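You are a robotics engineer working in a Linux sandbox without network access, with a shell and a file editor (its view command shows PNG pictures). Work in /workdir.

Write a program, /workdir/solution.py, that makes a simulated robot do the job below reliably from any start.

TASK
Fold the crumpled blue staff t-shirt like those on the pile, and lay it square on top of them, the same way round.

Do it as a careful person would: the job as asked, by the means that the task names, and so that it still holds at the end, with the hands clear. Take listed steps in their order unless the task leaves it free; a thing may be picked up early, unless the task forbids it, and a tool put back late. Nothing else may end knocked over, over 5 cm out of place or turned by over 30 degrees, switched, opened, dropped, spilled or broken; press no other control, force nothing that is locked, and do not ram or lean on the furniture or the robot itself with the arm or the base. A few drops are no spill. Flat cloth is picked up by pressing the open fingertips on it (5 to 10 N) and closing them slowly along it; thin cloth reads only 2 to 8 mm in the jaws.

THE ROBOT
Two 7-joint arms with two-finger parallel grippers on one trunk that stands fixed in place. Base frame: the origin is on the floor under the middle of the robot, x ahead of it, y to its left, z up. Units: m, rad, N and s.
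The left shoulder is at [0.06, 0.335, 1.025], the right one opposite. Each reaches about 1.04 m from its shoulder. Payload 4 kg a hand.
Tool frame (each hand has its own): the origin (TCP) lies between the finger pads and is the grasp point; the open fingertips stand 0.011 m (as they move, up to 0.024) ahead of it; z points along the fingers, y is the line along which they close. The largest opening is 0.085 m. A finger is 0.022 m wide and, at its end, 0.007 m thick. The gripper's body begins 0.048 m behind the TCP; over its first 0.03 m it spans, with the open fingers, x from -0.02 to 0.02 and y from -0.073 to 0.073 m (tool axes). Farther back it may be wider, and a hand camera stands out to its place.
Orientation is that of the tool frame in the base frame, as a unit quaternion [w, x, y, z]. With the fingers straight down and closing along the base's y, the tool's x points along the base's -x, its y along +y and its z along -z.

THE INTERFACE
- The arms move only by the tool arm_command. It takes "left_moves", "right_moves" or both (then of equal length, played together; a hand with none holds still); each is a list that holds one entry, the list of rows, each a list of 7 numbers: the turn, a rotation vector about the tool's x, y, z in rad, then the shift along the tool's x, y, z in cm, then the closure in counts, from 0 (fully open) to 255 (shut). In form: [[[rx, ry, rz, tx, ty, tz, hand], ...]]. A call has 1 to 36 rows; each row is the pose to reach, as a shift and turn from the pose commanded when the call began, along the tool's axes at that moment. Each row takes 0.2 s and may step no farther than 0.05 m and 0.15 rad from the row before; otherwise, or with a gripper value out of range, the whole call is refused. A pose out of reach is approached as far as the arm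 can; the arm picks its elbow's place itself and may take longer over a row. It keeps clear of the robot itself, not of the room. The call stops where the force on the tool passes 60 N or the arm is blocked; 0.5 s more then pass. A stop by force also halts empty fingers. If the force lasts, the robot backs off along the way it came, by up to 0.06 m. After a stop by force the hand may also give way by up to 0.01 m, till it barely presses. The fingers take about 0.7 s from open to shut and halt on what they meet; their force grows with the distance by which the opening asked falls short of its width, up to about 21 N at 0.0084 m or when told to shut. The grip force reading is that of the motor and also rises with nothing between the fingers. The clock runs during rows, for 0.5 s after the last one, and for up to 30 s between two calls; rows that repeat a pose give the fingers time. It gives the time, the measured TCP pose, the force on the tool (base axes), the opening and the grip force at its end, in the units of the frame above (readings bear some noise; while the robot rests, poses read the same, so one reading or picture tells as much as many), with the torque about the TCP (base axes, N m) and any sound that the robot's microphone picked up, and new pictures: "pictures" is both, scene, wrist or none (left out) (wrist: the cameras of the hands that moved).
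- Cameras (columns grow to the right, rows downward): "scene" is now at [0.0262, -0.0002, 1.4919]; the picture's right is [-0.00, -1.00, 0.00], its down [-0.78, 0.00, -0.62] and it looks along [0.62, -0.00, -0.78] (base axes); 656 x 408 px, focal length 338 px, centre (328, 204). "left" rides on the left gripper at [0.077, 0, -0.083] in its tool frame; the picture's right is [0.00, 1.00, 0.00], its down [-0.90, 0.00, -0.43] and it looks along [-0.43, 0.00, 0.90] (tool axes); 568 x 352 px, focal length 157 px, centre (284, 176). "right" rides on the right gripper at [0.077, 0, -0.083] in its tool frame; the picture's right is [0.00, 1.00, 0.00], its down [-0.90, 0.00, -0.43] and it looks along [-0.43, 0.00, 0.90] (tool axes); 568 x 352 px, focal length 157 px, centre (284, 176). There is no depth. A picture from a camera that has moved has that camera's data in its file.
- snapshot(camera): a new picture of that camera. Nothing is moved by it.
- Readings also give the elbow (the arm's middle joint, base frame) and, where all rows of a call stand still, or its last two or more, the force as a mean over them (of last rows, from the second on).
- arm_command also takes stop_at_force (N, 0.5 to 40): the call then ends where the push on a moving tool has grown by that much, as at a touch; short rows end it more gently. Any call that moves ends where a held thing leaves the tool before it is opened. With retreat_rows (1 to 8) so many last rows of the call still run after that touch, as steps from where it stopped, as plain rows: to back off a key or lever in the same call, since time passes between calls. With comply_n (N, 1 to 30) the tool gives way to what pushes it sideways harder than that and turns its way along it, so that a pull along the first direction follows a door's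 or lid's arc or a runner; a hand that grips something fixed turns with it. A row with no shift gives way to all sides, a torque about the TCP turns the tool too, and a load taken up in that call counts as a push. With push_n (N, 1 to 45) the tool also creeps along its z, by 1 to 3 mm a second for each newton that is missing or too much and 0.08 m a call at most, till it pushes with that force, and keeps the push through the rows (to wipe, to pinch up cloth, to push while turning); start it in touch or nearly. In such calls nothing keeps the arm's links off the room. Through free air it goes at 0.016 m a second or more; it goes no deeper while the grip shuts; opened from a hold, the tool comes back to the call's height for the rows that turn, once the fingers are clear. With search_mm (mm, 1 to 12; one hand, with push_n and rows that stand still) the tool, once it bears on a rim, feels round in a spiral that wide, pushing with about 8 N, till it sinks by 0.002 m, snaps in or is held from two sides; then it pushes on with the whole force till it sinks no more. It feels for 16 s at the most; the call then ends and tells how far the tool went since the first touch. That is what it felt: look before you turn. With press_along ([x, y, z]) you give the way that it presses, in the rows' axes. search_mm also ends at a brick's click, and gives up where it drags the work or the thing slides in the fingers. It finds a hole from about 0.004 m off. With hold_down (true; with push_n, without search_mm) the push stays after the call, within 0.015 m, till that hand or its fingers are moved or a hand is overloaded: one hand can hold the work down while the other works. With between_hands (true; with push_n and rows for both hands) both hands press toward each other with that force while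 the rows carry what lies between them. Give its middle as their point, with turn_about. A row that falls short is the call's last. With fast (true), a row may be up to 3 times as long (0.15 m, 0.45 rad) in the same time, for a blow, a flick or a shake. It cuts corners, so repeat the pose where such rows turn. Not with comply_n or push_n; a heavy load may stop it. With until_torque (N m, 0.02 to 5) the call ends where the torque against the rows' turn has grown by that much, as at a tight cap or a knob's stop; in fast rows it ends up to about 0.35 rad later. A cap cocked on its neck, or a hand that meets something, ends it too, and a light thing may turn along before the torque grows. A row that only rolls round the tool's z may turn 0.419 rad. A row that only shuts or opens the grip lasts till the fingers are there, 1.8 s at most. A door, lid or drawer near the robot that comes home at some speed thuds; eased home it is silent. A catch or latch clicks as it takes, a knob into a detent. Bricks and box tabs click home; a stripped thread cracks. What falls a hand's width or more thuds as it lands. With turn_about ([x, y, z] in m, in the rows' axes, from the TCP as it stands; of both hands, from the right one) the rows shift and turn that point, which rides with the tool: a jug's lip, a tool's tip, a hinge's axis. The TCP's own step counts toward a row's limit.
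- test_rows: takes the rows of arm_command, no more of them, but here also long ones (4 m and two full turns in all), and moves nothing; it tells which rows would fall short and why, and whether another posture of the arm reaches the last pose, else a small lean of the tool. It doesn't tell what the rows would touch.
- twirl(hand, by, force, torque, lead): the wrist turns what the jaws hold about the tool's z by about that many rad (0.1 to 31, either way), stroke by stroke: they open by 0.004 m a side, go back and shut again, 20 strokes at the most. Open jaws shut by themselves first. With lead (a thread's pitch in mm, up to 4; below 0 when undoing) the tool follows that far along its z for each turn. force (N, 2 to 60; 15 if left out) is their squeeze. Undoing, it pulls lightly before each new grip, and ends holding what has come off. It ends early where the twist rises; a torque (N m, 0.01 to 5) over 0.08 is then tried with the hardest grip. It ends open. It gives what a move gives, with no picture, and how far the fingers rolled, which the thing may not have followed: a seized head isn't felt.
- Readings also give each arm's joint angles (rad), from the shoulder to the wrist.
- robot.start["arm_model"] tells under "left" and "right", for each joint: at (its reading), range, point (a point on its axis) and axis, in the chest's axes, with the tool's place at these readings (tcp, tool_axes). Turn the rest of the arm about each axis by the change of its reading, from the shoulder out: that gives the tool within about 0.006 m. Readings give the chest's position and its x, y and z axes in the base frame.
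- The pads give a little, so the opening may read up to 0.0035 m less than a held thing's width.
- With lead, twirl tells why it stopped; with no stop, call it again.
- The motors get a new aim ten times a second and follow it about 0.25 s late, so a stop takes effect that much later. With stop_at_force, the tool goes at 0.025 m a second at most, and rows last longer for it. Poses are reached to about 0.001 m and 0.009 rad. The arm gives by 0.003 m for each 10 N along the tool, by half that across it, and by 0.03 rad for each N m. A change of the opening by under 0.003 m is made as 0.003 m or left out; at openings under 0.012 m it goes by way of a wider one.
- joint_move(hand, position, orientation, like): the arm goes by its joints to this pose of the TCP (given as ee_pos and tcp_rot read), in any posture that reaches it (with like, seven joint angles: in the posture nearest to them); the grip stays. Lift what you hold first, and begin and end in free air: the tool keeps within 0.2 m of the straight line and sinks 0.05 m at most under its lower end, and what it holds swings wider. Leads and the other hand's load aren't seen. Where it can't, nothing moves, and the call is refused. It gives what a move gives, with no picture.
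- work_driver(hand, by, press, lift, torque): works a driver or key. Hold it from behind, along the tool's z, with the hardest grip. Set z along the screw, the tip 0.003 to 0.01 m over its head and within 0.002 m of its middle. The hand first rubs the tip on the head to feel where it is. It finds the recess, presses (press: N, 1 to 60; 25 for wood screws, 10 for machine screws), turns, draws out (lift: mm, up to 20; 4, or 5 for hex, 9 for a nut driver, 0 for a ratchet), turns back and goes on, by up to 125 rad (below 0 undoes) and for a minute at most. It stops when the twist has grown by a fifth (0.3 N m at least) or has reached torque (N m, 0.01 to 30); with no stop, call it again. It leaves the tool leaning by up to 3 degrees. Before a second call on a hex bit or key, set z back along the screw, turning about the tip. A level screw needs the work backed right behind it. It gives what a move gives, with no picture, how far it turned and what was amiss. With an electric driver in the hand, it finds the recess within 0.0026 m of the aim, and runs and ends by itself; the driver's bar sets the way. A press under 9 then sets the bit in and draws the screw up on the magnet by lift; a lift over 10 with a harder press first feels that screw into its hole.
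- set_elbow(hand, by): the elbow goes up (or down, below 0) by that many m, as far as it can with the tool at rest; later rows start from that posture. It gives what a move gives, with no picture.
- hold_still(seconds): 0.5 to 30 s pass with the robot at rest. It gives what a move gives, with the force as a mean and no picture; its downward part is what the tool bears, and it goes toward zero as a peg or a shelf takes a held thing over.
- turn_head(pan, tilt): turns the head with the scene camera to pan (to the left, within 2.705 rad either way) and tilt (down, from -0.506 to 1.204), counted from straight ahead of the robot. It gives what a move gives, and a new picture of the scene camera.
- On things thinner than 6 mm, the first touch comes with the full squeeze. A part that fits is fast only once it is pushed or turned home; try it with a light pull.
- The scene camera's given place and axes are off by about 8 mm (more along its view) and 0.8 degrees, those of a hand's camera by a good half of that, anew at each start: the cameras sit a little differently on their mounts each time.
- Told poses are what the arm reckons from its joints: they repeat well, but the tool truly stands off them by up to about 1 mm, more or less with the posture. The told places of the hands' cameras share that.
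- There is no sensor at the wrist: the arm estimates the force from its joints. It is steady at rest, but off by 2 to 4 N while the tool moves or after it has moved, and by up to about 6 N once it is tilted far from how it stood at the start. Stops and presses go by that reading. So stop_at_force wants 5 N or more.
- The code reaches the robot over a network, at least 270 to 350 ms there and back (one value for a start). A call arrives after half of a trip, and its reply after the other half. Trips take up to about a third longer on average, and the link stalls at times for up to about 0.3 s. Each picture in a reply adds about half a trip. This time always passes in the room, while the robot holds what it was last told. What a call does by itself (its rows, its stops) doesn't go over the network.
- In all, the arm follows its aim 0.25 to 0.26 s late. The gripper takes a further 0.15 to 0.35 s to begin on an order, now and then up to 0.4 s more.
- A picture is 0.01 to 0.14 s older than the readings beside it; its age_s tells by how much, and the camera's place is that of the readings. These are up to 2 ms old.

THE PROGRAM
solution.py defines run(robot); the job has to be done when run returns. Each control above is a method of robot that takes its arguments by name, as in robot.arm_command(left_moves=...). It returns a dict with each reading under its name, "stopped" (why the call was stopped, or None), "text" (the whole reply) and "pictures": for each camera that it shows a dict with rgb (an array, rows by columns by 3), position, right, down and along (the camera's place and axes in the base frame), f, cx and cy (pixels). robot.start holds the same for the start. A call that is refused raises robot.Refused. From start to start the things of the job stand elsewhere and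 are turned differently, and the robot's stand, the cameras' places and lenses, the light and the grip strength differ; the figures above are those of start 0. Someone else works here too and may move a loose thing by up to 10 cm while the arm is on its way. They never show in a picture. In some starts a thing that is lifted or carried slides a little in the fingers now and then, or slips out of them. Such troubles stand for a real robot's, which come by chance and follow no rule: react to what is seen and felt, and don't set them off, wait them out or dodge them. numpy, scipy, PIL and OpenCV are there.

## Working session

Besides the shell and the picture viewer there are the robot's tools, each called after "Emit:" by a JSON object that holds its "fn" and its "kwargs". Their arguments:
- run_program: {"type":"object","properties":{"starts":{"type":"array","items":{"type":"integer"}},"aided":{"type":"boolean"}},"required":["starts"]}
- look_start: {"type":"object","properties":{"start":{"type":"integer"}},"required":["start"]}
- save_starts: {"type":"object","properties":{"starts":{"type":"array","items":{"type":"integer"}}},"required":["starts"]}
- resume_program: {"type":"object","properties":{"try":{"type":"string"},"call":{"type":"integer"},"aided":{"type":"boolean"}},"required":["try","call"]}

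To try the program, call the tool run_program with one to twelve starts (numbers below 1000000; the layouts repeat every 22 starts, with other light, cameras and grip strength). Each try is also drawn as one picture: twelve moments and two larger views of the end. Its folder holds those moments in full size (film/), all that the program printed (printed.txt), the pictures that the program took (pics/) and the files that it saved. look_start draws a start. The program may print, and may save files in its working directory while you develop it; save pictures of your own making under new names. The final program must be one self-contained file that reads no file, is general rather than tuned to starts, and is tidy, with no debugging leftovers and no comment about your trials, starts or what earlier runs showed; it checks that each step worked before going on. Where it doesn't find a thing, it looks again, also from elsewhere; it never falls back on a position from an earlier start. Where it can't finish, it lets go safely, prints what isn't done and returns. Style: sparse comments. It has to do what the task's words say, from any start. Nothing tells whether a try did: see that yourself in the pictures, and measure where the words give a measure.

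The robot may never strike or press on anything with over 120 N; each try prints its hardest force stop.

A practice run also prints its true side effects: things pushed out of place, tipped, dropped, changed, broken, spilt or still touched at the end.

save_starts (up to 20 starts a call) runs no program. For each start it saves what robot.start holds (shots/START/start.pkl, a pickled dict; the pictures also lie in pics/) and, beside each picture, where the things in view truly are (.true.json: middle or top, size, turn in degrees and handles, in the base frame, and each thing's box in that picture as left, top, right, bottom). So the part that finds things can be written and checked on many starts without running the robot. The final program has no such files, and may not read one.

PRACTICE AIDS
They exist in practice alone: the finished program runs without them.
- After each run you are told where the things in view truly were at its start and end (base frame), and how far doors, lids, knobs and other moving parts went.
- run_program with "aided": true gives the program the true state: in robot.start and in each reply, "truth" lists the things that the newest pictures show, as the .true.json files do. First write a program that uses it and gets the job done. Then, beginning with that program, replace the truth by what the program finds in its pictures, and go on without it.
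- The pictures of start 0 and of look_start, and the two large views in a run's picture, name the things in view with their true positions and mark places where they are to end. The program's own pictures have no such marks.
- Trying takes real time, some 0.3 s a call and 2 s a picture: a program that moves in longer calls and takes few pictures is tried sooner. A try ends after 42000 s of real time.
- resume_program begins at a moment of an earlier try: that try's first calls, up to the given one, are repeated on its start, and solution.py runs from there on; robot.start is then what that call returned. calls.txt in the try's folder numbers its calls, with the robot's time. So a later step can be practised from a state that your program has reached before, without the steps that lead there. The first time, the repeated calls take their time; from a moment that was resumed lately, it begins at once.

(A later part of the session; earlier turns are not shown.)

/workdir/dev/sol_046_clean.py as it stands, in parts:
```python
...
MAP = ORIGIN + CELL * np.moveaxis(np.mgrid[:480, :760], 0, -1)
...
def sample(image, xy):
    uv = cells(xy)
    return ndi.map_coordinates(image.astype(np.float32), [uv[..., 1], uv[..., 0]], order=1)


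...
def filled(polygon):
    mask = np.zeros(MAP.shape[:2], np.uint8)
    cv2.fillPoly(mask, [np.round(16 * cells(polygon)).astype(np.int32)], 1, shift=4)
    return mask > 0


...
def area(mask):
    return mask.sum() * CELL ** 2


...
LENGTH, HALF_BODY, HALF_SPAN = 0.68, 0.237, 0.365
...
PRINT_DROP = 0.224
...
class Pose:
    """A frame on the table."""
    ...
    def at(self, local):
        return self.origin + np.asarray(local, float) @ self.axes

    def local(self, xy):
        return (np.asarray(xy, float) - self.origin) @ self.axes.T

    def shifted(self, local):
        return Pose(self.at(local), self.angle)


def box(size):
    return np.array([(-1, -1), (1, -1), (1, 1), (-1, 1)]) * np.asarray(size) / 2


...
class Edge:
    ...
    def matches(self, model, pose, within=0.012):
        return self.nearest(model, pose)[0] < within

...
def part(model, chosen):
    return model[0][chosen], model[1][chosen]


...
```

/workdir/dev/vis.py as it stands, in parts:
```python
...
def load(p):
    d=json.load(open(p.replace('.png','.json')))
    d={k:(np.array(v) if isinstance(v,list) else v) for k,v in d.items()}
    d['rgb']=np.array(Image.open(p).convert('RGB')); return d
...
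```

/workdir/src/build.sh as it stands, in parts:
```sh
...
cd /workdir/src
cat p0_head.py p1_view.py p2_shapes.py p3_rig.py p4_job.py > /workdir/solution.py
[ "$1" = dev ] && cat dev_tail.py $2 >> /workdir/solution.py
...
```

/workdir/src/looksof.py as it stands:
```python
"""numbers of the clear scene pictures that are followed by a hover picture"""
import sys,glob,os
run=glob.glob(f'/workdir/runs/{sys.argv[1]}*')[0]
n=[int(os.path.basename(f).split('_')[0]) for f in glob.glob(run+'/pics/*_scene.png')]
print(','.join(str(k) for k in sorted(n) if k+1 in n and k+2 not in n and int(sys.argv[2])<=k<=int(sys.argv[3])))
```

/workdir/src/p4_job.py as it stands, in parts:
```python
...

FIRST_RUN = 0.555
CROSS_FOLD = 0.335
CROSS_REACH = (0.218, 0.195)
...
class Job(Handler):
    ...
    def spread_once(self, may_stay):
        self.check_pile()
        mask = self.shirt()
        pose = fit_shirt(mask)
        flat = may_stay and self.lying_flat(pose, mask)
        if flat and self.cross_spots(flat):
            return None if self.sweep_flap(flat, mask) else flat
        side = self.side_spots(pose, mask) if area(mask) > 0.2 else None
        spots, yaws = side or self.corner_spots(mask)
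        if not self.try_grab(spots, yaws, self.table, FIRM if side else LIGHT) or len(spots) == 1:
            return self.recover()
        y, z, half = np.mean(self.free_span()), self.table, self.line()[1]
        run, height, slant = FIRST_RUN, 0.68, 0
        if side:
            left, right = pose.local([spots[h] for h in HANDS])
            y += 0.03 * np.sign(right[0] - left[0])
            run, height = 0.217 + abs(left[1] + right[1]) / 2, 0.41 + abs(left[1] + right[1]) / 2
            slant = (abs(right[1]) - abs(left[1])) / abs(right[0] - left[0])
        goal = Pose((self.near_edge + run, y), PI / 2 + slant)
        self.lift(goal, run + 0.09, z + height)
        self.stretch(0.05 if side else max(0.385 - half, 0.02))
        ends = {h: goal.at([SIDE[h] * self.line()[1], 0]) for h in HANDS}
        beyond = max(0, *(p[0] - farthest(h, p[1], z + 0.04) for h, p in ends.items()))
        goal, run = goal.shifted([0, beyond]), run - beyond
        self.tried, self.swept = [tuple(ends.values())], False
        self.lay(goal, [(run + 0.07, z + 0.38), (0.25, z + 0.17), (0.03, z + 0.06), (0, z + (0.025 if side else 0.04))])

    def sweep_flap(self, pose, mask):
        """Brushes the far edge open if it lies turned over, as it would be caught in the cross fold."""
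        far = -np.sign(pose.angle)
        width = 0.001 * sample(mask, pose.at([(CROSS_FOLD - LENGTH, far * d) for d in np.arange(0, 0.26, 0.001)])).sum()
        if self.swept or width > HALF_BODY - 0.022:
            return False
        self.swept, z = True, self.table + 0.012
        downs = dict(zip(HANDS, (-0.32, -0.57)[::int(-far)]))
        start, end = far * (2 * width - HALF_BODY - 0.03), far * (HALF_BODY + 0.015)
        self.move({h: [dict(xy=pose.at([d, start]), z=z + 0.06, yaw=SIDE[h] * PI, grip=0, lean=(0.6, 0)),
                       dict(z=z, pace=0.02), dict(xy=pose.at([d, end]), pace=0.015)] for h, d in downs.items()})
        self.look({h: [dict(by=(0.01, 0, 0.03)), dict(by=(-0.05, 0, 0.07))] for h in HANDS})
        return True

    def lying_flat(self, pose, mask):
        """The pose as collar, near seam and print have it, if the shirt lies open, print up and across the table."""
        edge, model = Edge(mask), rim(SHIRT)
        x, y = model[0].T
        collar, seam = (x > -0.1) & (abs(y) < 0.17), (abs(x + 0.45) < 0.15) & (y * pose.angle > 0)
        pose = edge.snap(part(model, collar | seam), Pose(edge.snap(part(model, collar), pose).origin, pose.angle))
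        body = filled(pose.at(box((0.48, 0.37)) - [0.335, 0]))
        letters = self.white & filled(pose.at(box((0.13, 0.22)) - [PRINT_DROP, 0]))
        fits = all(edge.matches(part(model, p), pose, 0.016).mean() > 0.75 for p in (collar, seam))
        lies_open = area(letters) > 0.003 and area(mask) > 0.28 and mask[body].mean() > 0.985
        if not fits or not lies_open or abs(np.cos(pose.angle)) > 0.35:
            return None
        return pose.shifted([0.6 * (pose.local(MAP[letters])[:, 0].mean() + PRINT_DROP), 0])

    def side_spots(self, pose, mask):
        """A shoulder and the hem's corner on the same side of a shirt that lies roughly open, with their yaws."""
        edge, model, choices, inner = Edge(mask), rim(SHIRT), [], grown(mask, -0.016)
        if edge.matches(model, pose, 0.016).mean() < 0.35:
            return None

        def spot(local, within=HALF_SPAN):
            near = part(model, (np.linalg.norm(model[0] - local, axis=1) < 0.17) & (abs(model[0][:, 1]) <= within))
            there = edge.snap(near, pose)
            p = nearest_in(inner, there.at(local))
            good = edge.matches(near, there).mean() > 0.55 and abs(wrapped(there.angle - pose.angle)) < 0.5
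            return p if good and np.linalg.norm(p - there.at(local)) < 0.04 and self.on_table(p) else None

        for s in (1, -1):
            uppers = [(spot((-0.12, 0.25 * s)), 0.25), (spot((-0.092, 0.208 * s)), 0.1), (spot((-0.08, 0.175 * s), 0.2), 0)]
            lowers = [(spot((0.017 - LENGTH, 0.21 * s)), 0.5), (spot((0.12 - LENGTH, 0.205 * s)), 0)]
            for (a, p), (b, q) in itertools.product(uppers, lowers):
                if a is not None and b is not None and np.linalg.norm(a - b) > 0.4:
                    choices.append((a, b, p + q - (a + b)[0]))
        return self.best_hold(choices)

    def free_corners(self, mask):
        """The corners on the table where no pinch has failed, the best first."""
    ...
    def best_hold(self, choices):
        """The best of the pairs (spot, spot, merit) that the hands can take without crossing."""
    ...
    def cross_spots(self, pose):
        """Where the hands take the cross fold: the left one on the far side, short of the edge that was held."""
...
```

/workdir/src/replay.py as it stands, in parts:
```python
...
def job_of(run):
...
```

View /workdir/pics/t.png

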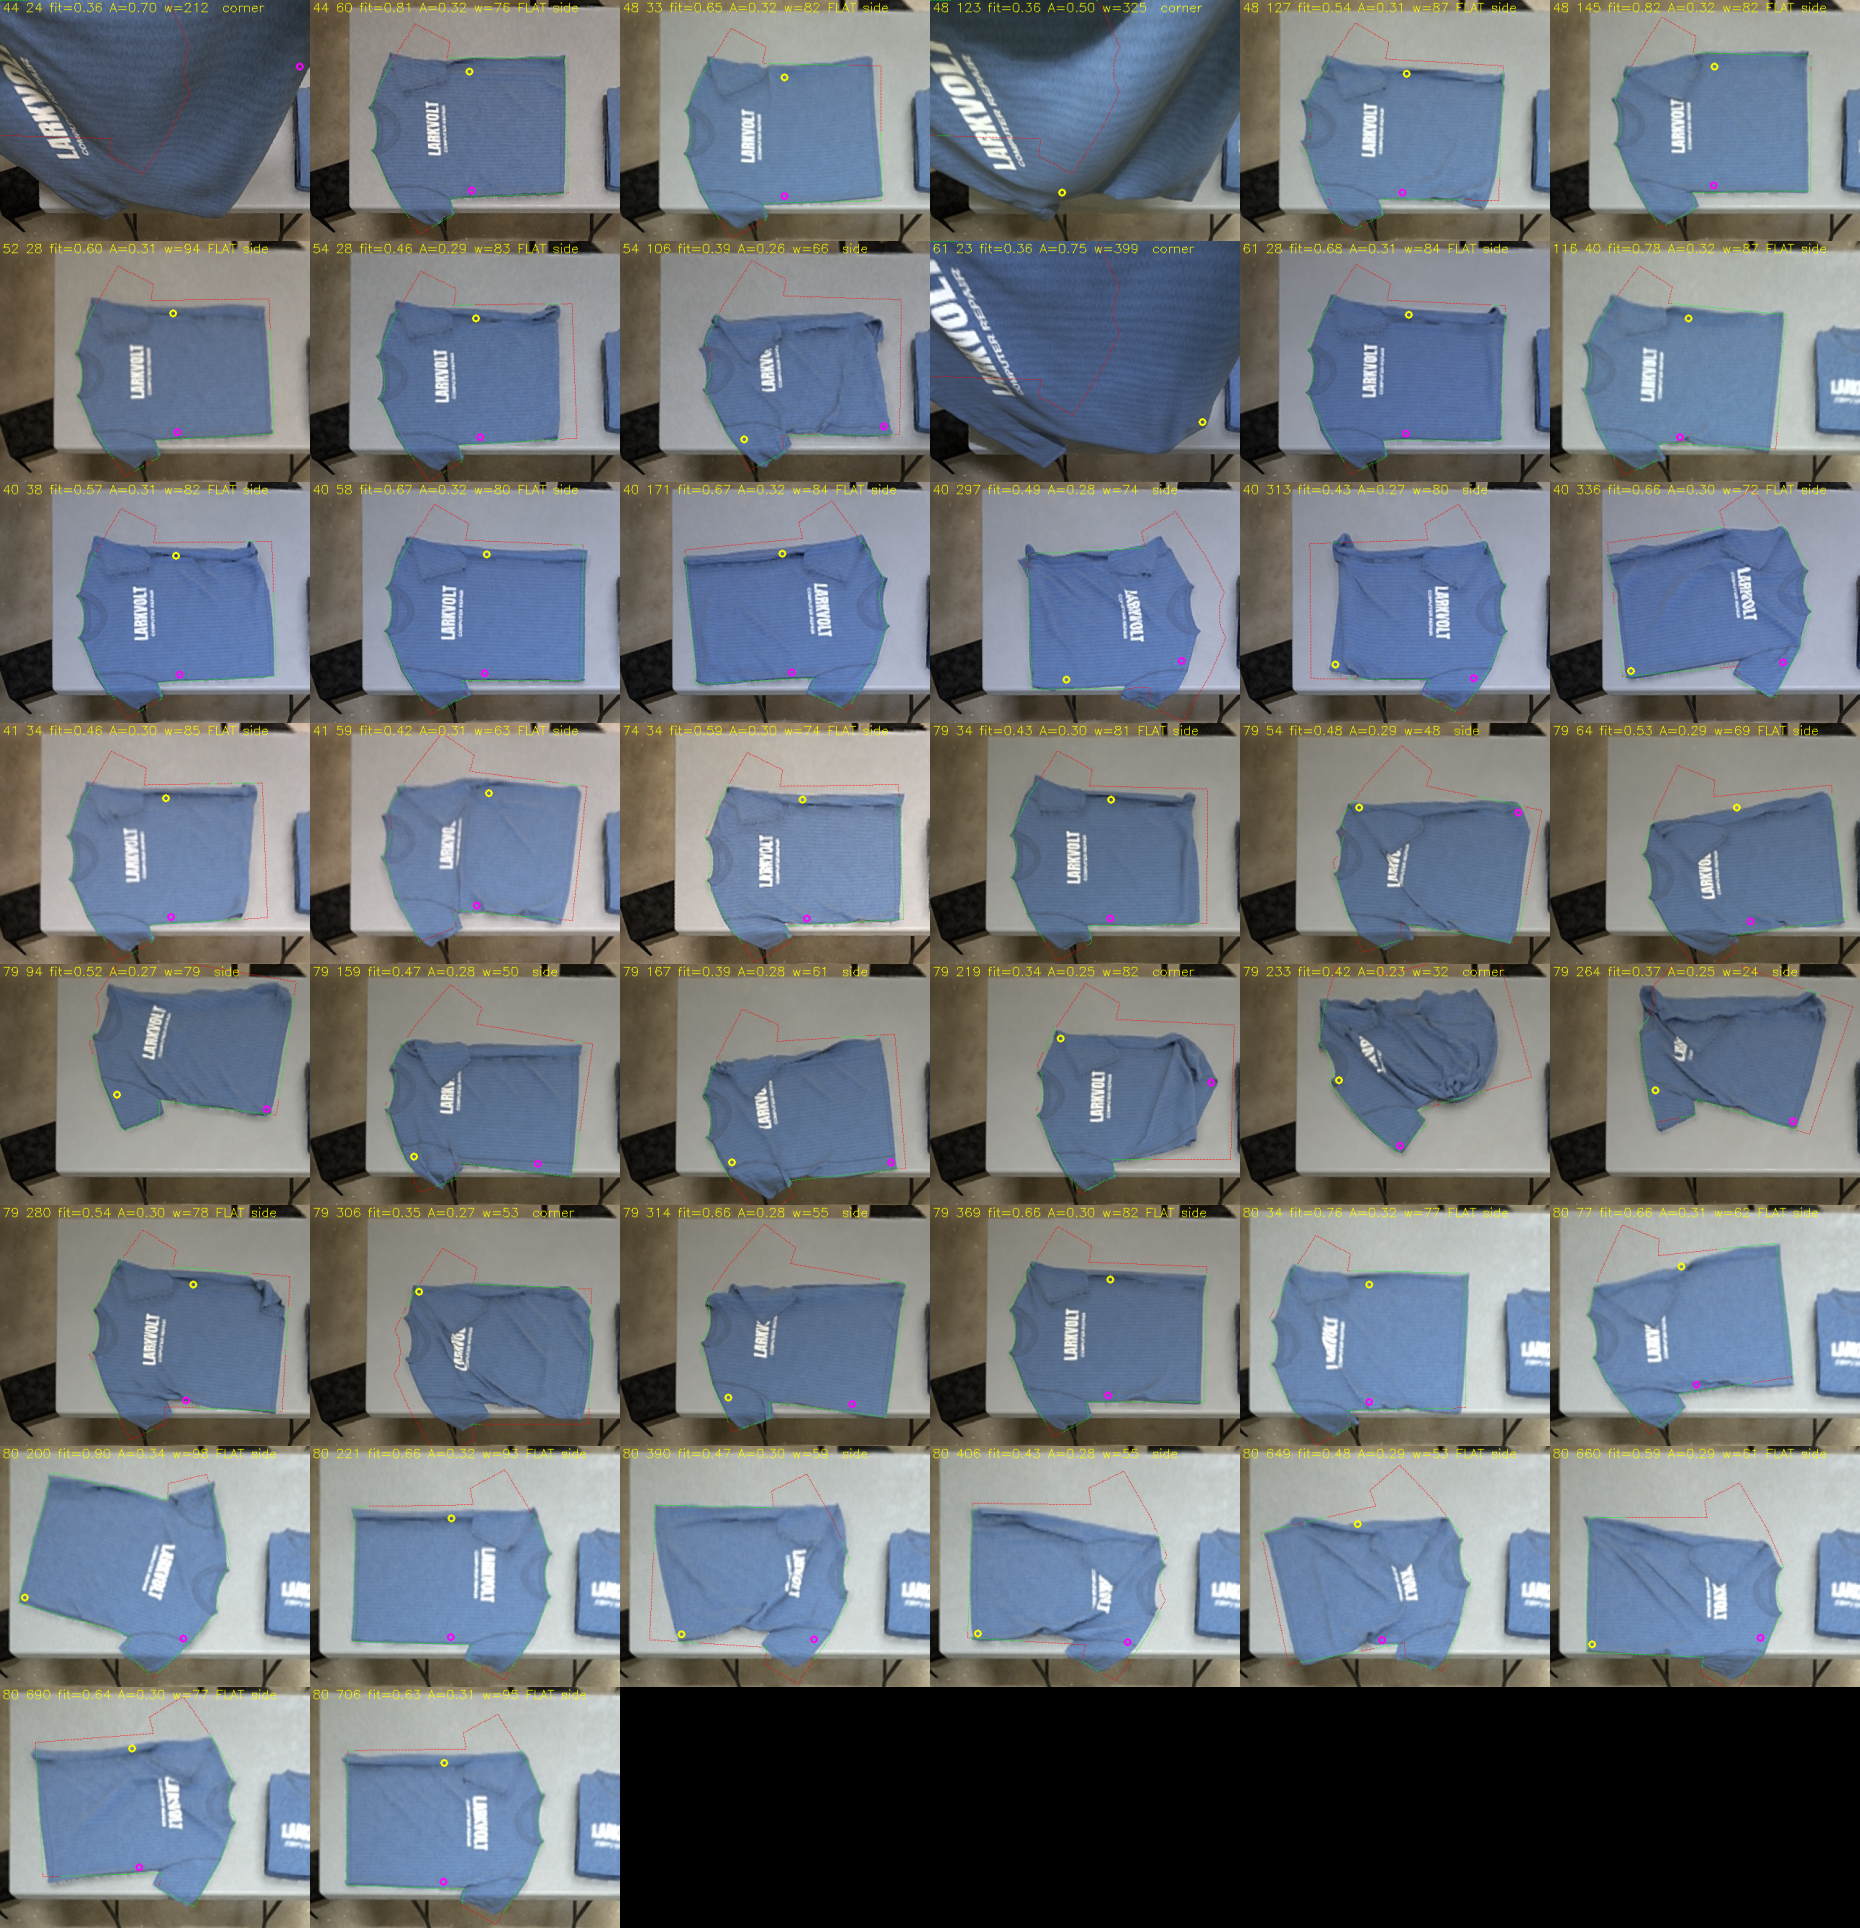

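```bash
cd /workdir/src; cat > t_flat3.py <<'EOF'
from replay import *
import textwrap
exec(textwrap.dedent(open('old_flat.txt').read()))
D=pickle.load(open('looks.pkl','rb'))
U=lambda b:np.unpackbits(b)[:MAP[...,0].size].reshape(MAP.shape[:2])>0
for run,p,pose,m,w in D:
    j=job_of('/workdir/runs/'+run); m=U(m); j.white=U(w); pose=Pose(*pose)
    if area(j.white&m)<0.002 or abs(np.cos(pose.angle))>0.4: continue
    o=lying_flat(j,pose,m); n=j.lying_flat(pose,m)
    if not n and not o: continue
    W=lambda q:0 if q is None else sample(m, q.at([(CROSS_FOLD - LENGTH, -np.sign(q.angle) * d) for d in np.arange(0, 0.26, 0.001)])).sum()
    q=n or o
    L=q.local(MAP[j.white & filled(q.at(box((0.13, 0.22)) - [PRINT_DROP, 0]))]); e=np.percentile(L[:,1]*np.sign(q.angle),[1,99])
    print(run[9:],p,'o' if o else '-','n' if n else '-','x' if n and j.cross_spots(n) else '-',f'A={area(m):.3f} w={1e4*area(j.white&m):.0f} far old {W(o):.0f} new {W(n):.0f}',e,f'{e[1]-e[0]:.3f}',L.std(0),f'{np.corrcoef(L.T)[0,1]:.2f}')
EOF
python3 t_flat3.py; ls /workdir/runs/037_start22 /workdir/runs/038_start12; ls /workdir/runs/037_start22/pics | head -20
```

```text
44 60 o n x A=0.324 w=76 far old 240 new 241 [-0.088  0.092] 0.180 [0.02  0.051] -0.12
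48 33 o n x A=0.321 w=82 far old 207 new 236 [-0.077  0.098] 0.175 [0.019 0.049] -0.03
48 127 - n x A=0.314 w=87 far old 0 new 213 [-0.08   0.096] 0.175 [0.02  0.049] -0.04
48 145 o n x A=0.321 w=82 far old 243 new 245 [-0.072  0.103] 0.175 [0.019 0.049] -0.09
52 28 o n x A=0.308 w=94 far old 223 new 215 [-0.085  0.094] 0.179 [0.02  0.051] 0.01
54 28 - n x A=0.293 w=83 far old 0 new 226 [-0.084  0.09 ] 0.175 [0.02  0.049] -0.03
61 28 o n x A=0.312 w=84 far old 224 new 213 [-0.083  0.094] 0.177 [0.02  0.051] 0.01
116 40 o n x A=0.321 w=87 far old 242 new 233 [-0.076  0.1  ] 0.177 [0.02 0.05] -0.08
40 38 - n x A=0.310 w=82 far old 0 new 222 [-0.087  0.091] 0.178 [0.02  0.051] -0.01
40 58 o n x A=0.322 w=80 far old 221 new 215 [-0.078  0.102] 0.180 [0.021 0.051] -0.00
40 171 o n x A=0.317 w=84 far old 229 new 213 [-0.079  0.099] 0.178 [0.02  0.051] -0.07
40 336 o n - A=0.305 w=72 far old 244 new 221 [-0.083  0.093] 0.176 [0.019 0.051] -0.04
41 34 - n x A=0.295 w=85 far old 0 new 223 [-0.087  0.089] 0.176 [0.02 0.05] -0.04
41 59 o n x A=0.308 w=63 far old 236 new 222 [-0.058  0.1  ] 0.157 [0.016 0.042] 0.04
74 34 o n x A=0.304 w=74 far old 231 new 208 [-0.07   0.101] 0.170 [0.02  0.048] 0.09
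79 34 - n x A=0.299 w=81 far old 0 new 222 [-0.08   0.094] 0.175 [0.02  0.049] -0.09
79 64 o n x A=0.286 w=69 far old 208 new 189 [-0.048  0.107] 0.155 [0.019 0.042] 0.13
79 280 - n x A=0.301 w=78 far old 0 new 233 [-0.07  0.1 ] 0.170 [0.019 0.048] 0.03
79 369 o n x A=0.304 w=82 far old 224 new 213 [-0.074  0.098] 0.172 [0.02  0.049] 0.03
80 34 o n x A=0.319 w=77 far old 254 new 234 [-0.075  0.095] 0.170 [0.019 0.047] -0.12
80 77 o n x A=0.312 w=62 far old 211 new 200 [-0.02  0.11] 0.130 [0.022 0.033] 0.09
80 200 o n - A=0.337 w=98 far old 257 new 246 [-0.092  0.092] 0.184 [0.02  0.051] 0.02
80 221 o n x A=0.315 w=93 far old 215 new 220 [-0.091  0.089] 0.180 [0.02  0.051] 0.01
80 406 o - - A=0.284 w=55 far old 234 new 0 [-0.051  0.082] 0.133 [0.019 0.034] -0.28
80 649 - n x A=0.291 w=53 far old 0 new 198 [-0.017  0.102] 0.119 [0.019 0.033] -0.02
80 660 o n - A=0.290 w=61 far old 196 new 189 [-0.031  0.103] 0.133 [0.021 0.035] -0.21
80 690 o n x A=0.305 w=77 far old 230 new 204 [-0.083  0.089] 0.172 [0.019 0.048] -0.15
80 706 o n x A=0.315 w=95 far old 222 new 221 [-0.078  0.102] 0.180 [0.02  0.051] -0.07
/workdir/runs/037_start22:
calls.txt
film.png
printed.txt
solution.py
state_101.7.pkl
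state_136.6.pkl
state_152.8.pkl
state_198.3.pkl
state_24.5.pkl
state_260.8.pkl
state_302.5.pkl
state_332.2.pkl
state_339.4.pkl
state_62.6.pkl

/workdir/runs/038_start12:
calls.txt
film.png
printed.txt
solution.py
state_101.2.pkl
state_134.2.pkl
state_147.4.pkl
state_182.1.pkl
state_200.9.pkl
state_245.7.pkl
state_25.1.pkl
state_292.9.pkl
state_347.9.pkl
state_377.7.pkl
state_385.5.pkl
state_66.4.pklls: cannot access '/workdir/runs/037_start22/pics': No such file or directory
```

```bash
cd /workdir/src; python3 - <<'EOF'
s=open('p4_job.py').read()
old=s[s.index("        letters = self.white & filled(pose.at(box((0.13, 0.22))"):s.index("    def side_spots")]
new='''        letters = pose.local(MAP[self.white & filled(pose.at(box((0.13, 0.22)) - [PRINT_DROP, 0]))])
        fits = all(edge.matches(part(model, p), pose, 0.016).mean() > 0.75 for p in (collar, seam))
        lies_open = area(mask) > 0.28 and mask[body].mean() > 0.985 and len(letters) > 480 and letters[:, 1].std() > 0.045
        if not fits or not lies_open or abs(np.cos(pose.angle)) > 0.35:
            return None
        return pose.shifted(0.6 * (letters.mean(0) + [PRINT_DROP, 0]))

'''
s=s.replace(old,new)
s=s.replace("width > HALF_BODY - 0.022","width > HALF_BODY - 0.025")
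s=s.replace("run, height = 0.217 + abs","run, height = 0.232 + abs")
open('p4_job.py','w').write(s)
EOF
L=$(python3 looksof.py 046_start80 320 710); echo $L; python3 replay.py 046_start80:$L >/dev/null
```

```text
327,342,351,360,371,382,390,398,406,431,446,464,472,481,489,497,505,513,521,529,537,545,553,563,571,579,587,595,603,611,619,627,635,649,660,670,690,698,706
```

View /workdir/pics/t.png

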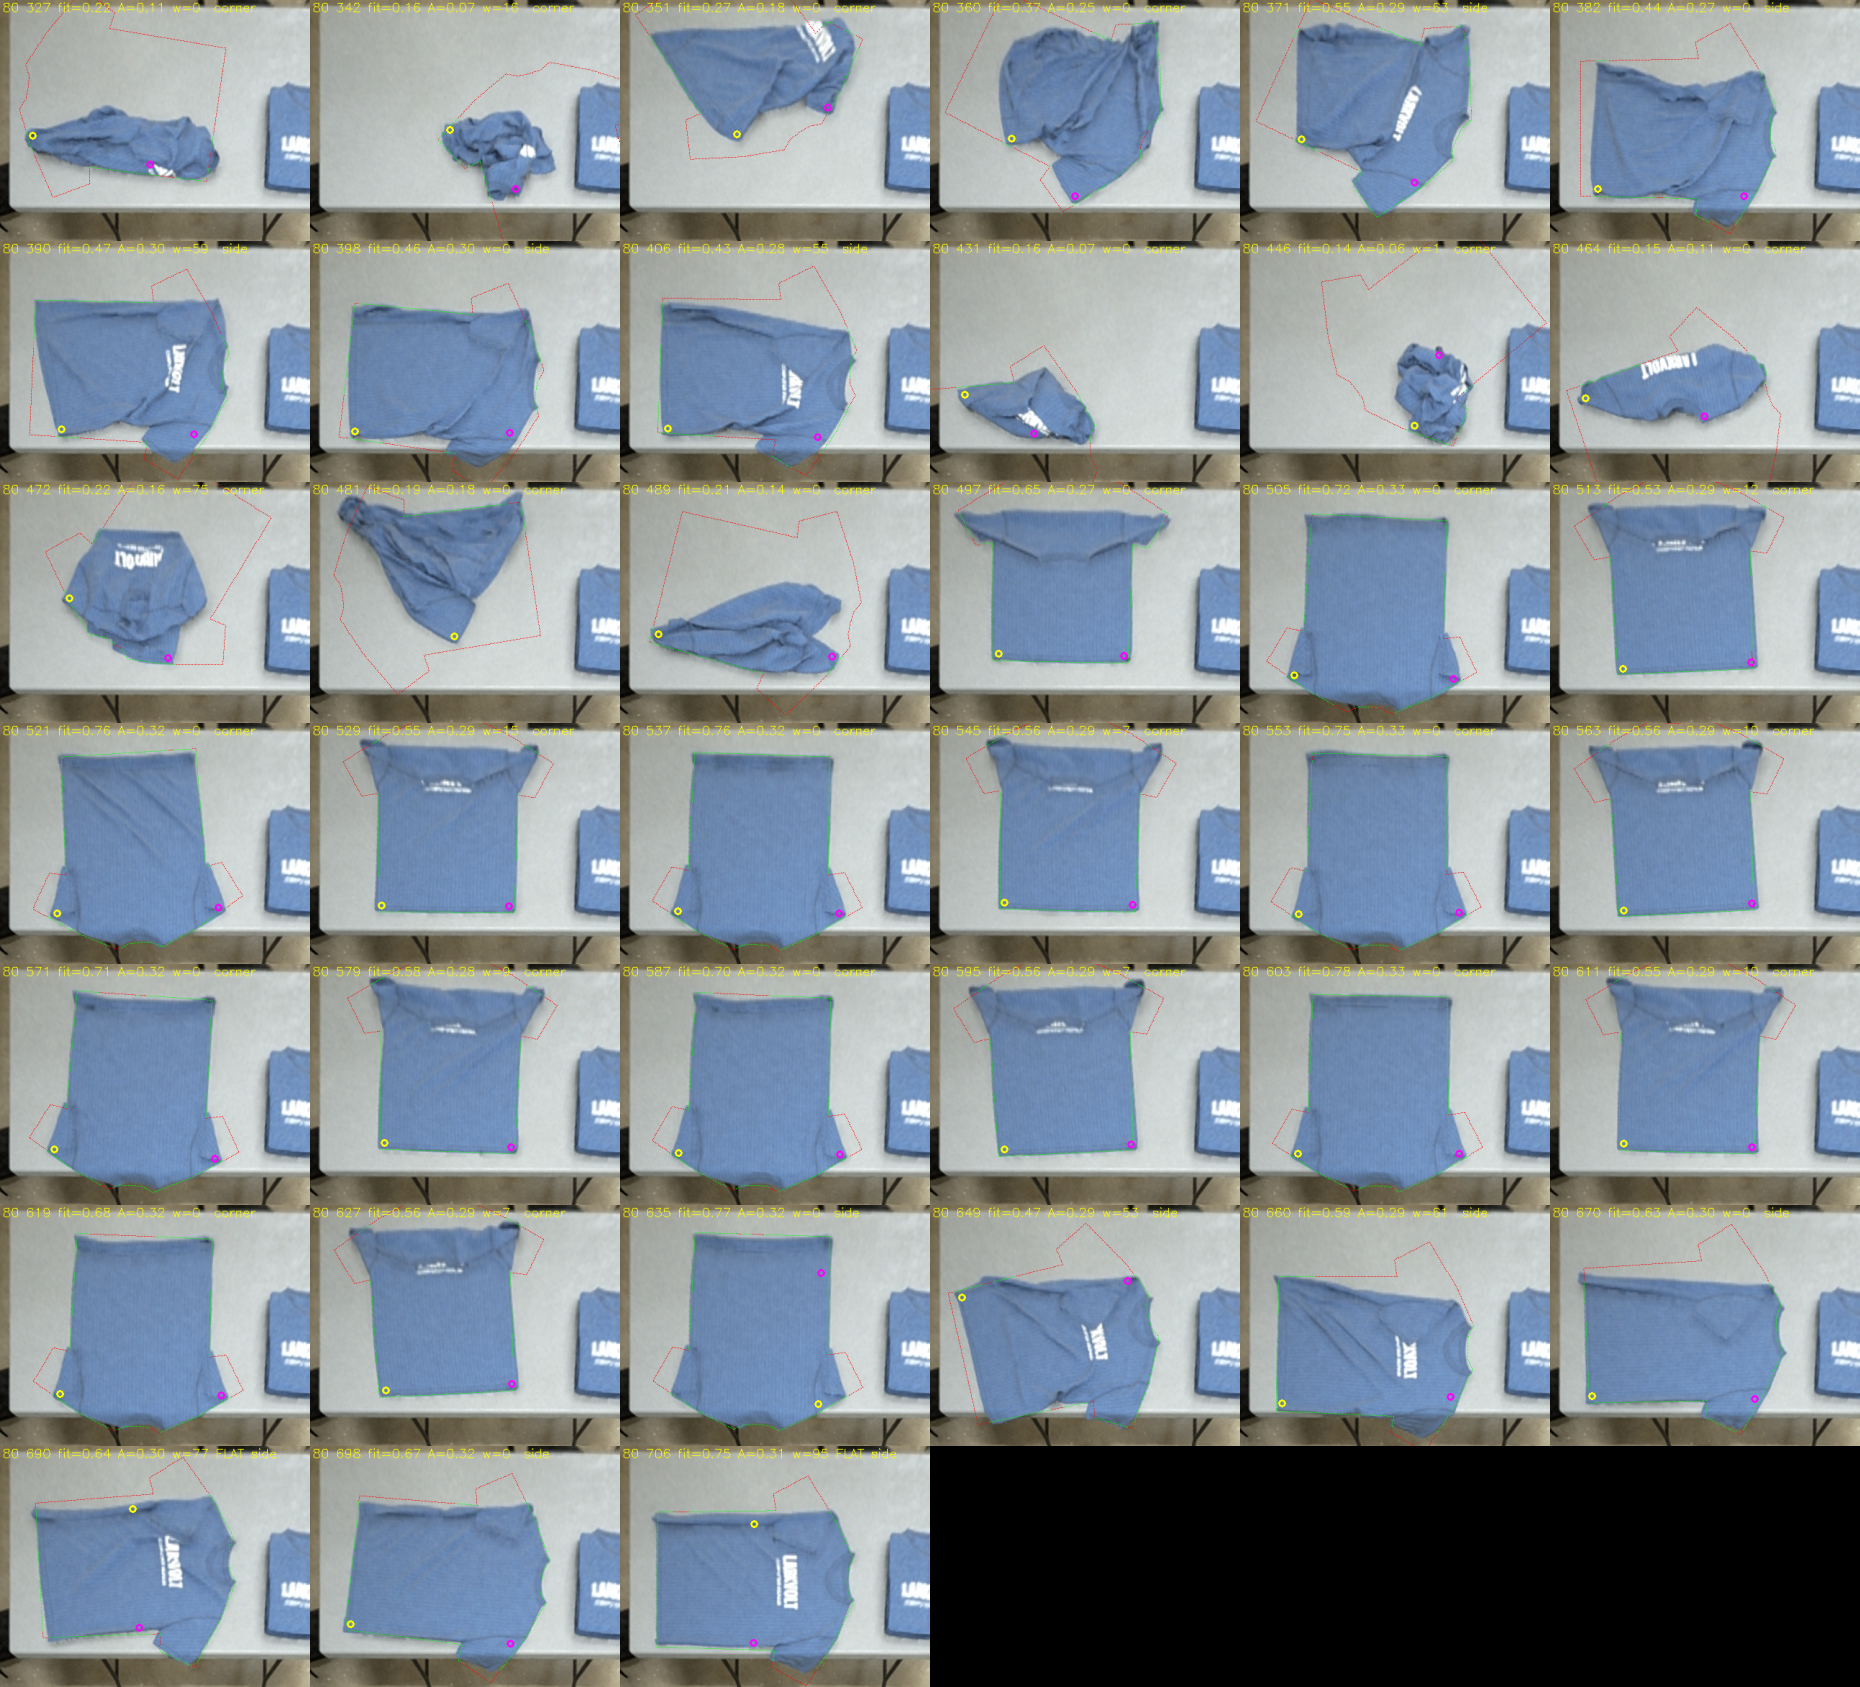

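```bash
cd /workdir/src; python3 - <<'EOF'
s=open('p4_job.py').read()
old=s[s.index("            uppers = [(spot((-0.12, 0.25 * s))"):s.index("        return self.best_hold(choices)\n\n    def free_corners")]
new='''            uppers, lowers = ([(spot((x, s * y)), merit) for x, y, merit in holds] for holds in (SHOULDER_HOLDS, HEM_HOLDS))
            for (a, p), (b, q) in itertools.product(uppers, lowers):
                if a is not None and b is not None and np.linalg.norm(a - b) > 0.38:
                    choices.append((a, b, p + q - (a + b)[0]))
'''
s=s.replace(old,new)
s=s.replace('''        def spot(local, within=HALF_SPAN):
''','''        def spot(local):
            within = 0.2 if abs(local[1]) < 0.2 else HALF_SPAN
''')
s=s.replace('''FIRST_RUN = 0.555
''','''# Holds on the shirt's left side: x, y and merit.
SHOULDER_HOLDS = ((-0.12, 0.25, 0.25), (-0.105, 0.228, 0.18), (-0.092, 0.208, 0.1), (-0.08, 0.175, 0), (-0.15, 0.27, -0.3))
HEM_HOLDS = ((0.017 - LENGTH, 0.21, 0.5), (0.017 - LENGTH, 0.19, 0.3), (0.12 - LENGTH, 0.205, 0))
FIRST_RUN = 0.555
''')
s=s.replace("within = 0.2 if abs(local[1]) < 0.2 else HALF_SPAN","within = 0.2 if abs(local[1]) < 0.18 else HALF_SPAN")
open('p4_job.py','w').write(s)
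EOF
python3 replay.py 046_start80:505,521,537,553,571,587,603,619,497,513,649 046_start79:44,54,159,272,290,314,322,332,342,350,175,306,129 | cut -c1-170
```

```text
046_start80 505 fit=0.72 A=0.33 w=0  corner [0.397 0.2  ] 177 {'left': array([0.529, 0.461]), 'right': array([ 0.515, -0.093])}
046_start80 521 fit=0.76 A=0.32 w=0  corner [0.416 0.16 ] -176 {'left': array([0.538, 0.45 ]), 'right': array([ 0.557, -0.111])}
046_start80 537 fit=0.76 A=0.32 w=0  side [0.409 0.178] 178 {'left': array([ 0.528, -0.05 ]), 'right': array([ 0.96 , -0.052])}
046_start80 553 fit=0.75 A=0.33 w=0  side [0.409 0.18 ] 179 {'left': array([0.978, 0.38 ]), 'right': array([0.518, 0.377])}
046_start80 571 fit=0.71 A=0.32 w=0  side [0.411 0.194] 176 {'left': array([ 0.512, -0.032]), 'right': array([ 0.945, -0.052])}
046_start80 587 fit=0.70 A=0.32 w=0  side [0.411 0.18 ] 178 {'left': array([ 0.522, -0.05 ]), 'right': array([ 0.955, -0.05 ])}
046_start80 603 fit=0.78 A=0.33 w=0  side [0.409 0.174] 179 {'left': array([ 0.525, -0.047]), 'right': array([ 0.963, -0.047])}
046_start80 619 fit=0.68 A=0.32 w=0  side [0.411 0.175] 178 {'left': array([ 0.522, -0.052]), 'right': array([ 0.958, -0.055])}
046_start80 497 fit=0.65 A=0.27 w=0  corner [1.254 0.184] -1 {'left': array([0.603, 0.411]), 'right': array([ 0.595, -0.026])}
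046_start80 513 fit=0.53 A=0.29 w=12  corner [1.22  0.206] 2 {'left': array([0.551, 0.395]), 'right': array([ 0.573, -0.05 ])}
046_start80 649 fit=0.47 A=0.29 w=53  side [ 0.815 -0.13 ] -77 {'left': array([0.877, 0.538]), 'right': array([ 0.935, -0.037])}
046_start79 44 fit=0.63 A=0.31 w=0  side [0.741 0.388] 87 {'left': array([0.528, 0.305]), 'right': array([ 0.522, -0.267])}
046_start79 54 fit=0.48 A=0.29 w=48  side [0.791 0.312] 79 {'left': array([0.905, 0.235]), 'right': array([ 0.887, -0.318])}
046_start79 159 fit=0.47 A=0.28 w=50  side [0.79  0.374] 81 {'left': array([0.53 , 0.288]), 'right': array([ 0.51 , -0.245])}
046_start79 272 fit=0.68 A=0.31 w=0  side [0.782 0.408] 84 {'left': array([0.528, 0.298]), 'right': array([ 0.52 , -0.218])}
046_start79 290 fit=0.44 A=0.29 w=0  side [0.717 0.314] 88 {'left': array([0.895, 0.24 ]), 'right': array([ 0.895, -0.323])}
046_start79 314 fit=0.66 A=0.28 w=55  side [0.796 0.361] 81 {'left': array([0.53 , 0.272]), 'right': array([ 0.505, -0.265])}
046_start79 322 fit=0.43 A=0.29 w=0  side [0.694 0.308] 89 {'left': array([0.85 , 0.235]), 'right': array([ 0.883, -0.343])}
046_start79 332 fit=0.61 A=0.29 w=0  side [0.774 0.39 ] 81 {'left': array([0.883, 0.302]), 'right': array([ 0.885, -0.285])}
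046_start79 342 fit=0.40 A=0.27 w=0  side [0.828 0.333] 77 {'left': array([0.637, 0.278]), 'right': array([ 0.508, -0.275])}
046_start79 350 fit=0.36 A=0.26 w=3  side [0.855 0.318] 77 {'left': array([0.59 , 0.255]), 'right': array([ 0.52 , -0.135])}
046_start79 175 fit=0.35 A=0.28 w=0  corner [ 0.924 -0.266] -63 {'left': array([0.618, 0.316]), 'right': array([ 0.547, -0.273])}
046_start79 306 fit=0.35 A=0.27 w=53  corner [0.686 0.356] 89 {'left': array([0.897, 0.27 ])}
046_start79 129 fit=0.40 A=0.27 w=0  side [0.77  0.332] 83 {'left': array([0.518, 0.245]), 'right': array([ 0.505, -0.175])}
```

View /workdir/pics/t.png

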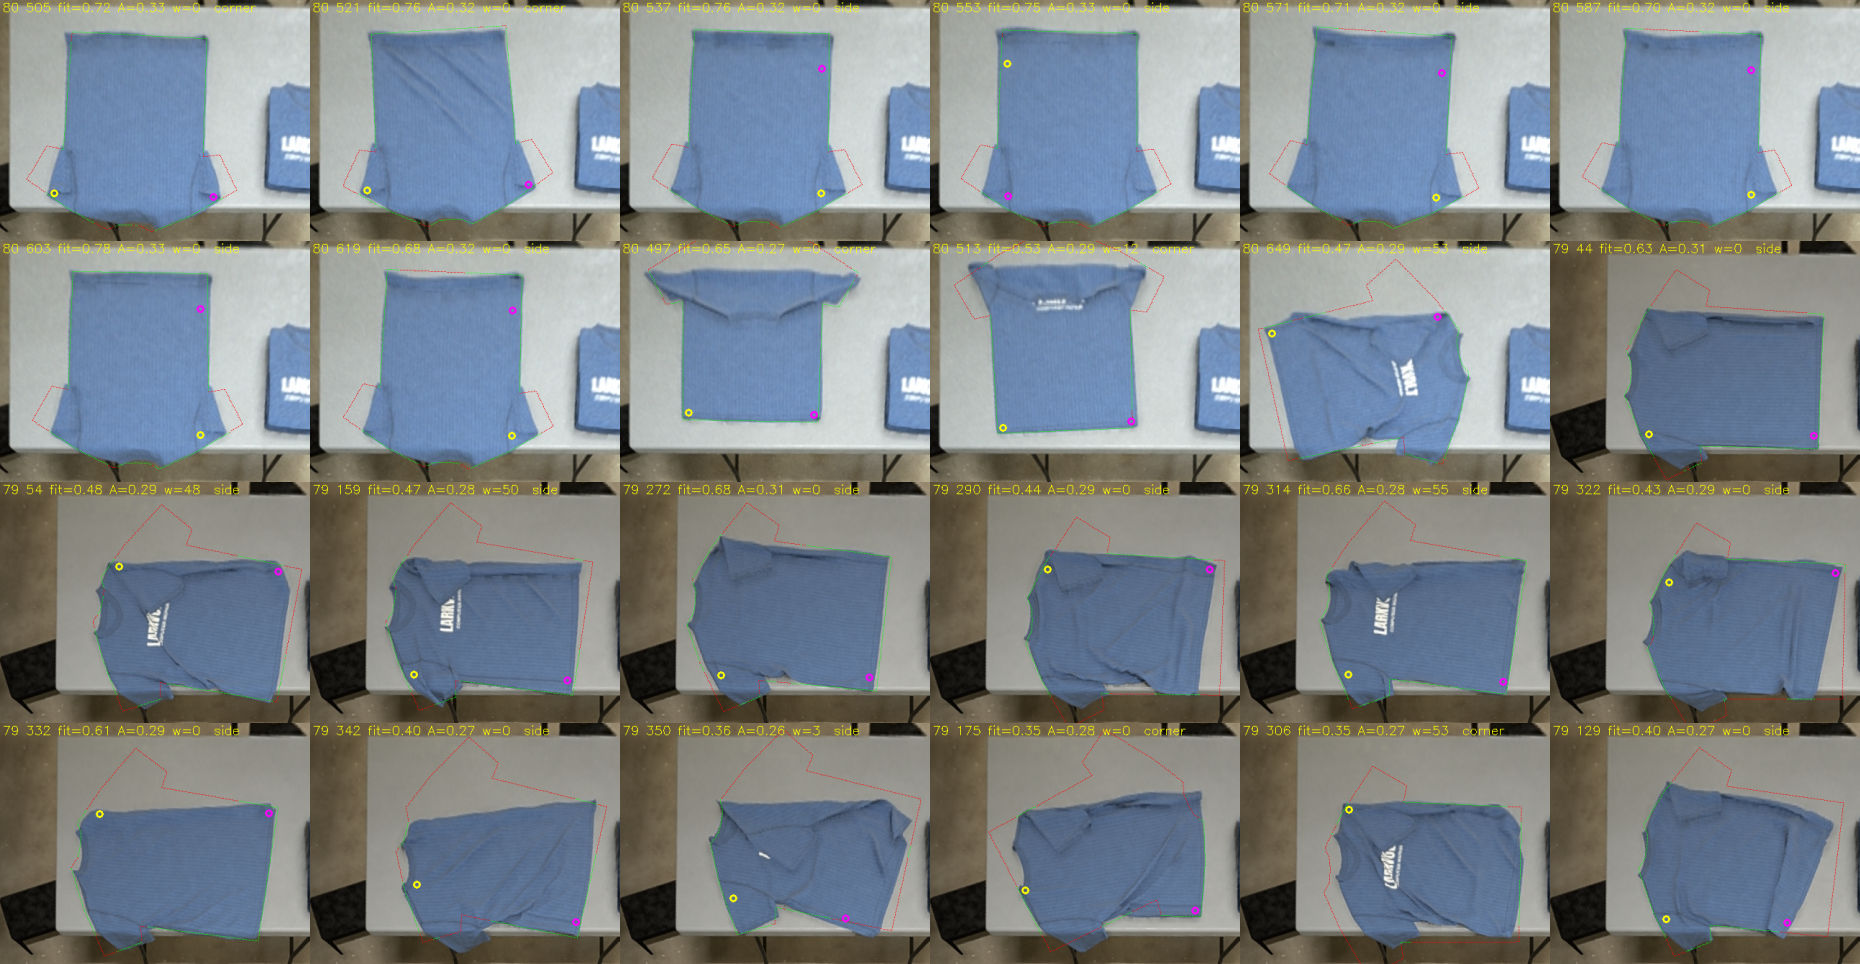

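```bash
cd /workdir/src; sed -i 's/(-0.15, 0.27, -0.3)/(-0.135, 0.21, -0.3)/' p4_job.py; python3 replay.py 046_start80:505,521 | cut -c1-170; F=0.9 python3 t_rel.py 046_start40 046_start80 042_start48 042_start54
```

```text
046_start80 505 fit=0.72 A=0.33 w=0  side [0.397 0.2  ] 177 {'left': array([0.963, 0.385]), 'right': array([0.508, 0.335])}
046_start80 521 fit=0.76 A=0.32 w=0  side [0.416 0.16 ] -176 {'left': array([0.958, 0.4  ]), 'right': array([0.522, 0.323])}
046_start40 077_left 14 16 16 18 22 28 0.3
046_start40 189_left 16 16 18 18 22 26 0.3
046_start40 211_right 8 20 30 38 46 50 0.3
046_start40 243_right 6 16 26 30 36 38 0.3
046_start40 359_left 14 16 16 18 20 28 0.3
046_start40 380_right 8 20 24 30 38 40 0.3
046_start80 094_left 10 12 12 14 16 18 0.3
046_start80 109_left 12 14 18 24 30 32 0.3
046_start80 130_right 8 18 28 34 44 46 0.3
046_start80 163_right 8 16 24 28 36 38 0.3
046_start80 242_left 10 12 12 12 14 16 0.3
046_start80 263_right 6 20 30 38 46 48 0.3
046_start80 295_right 6 18 26 30 38 40 0.3
046_start80 724_left 10 12 12 12 16 20 0.3
046_start80 750_right 14 18 22 30 36 42 0.3
046_start80 781_right 12 18 20 22 28 32 0.3
042_start48 053_left 6 8 8 8 10 10 0.3
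042_start48 066_left 8 8 14 20 24 26 0.3
042_start48 159_left 6 8 10 12 18 22 0.3
042_start48 170_left 8 10 18 28 30 32 0.3
042_start48 181_right -4 8 12 18 24 44 0.3
```

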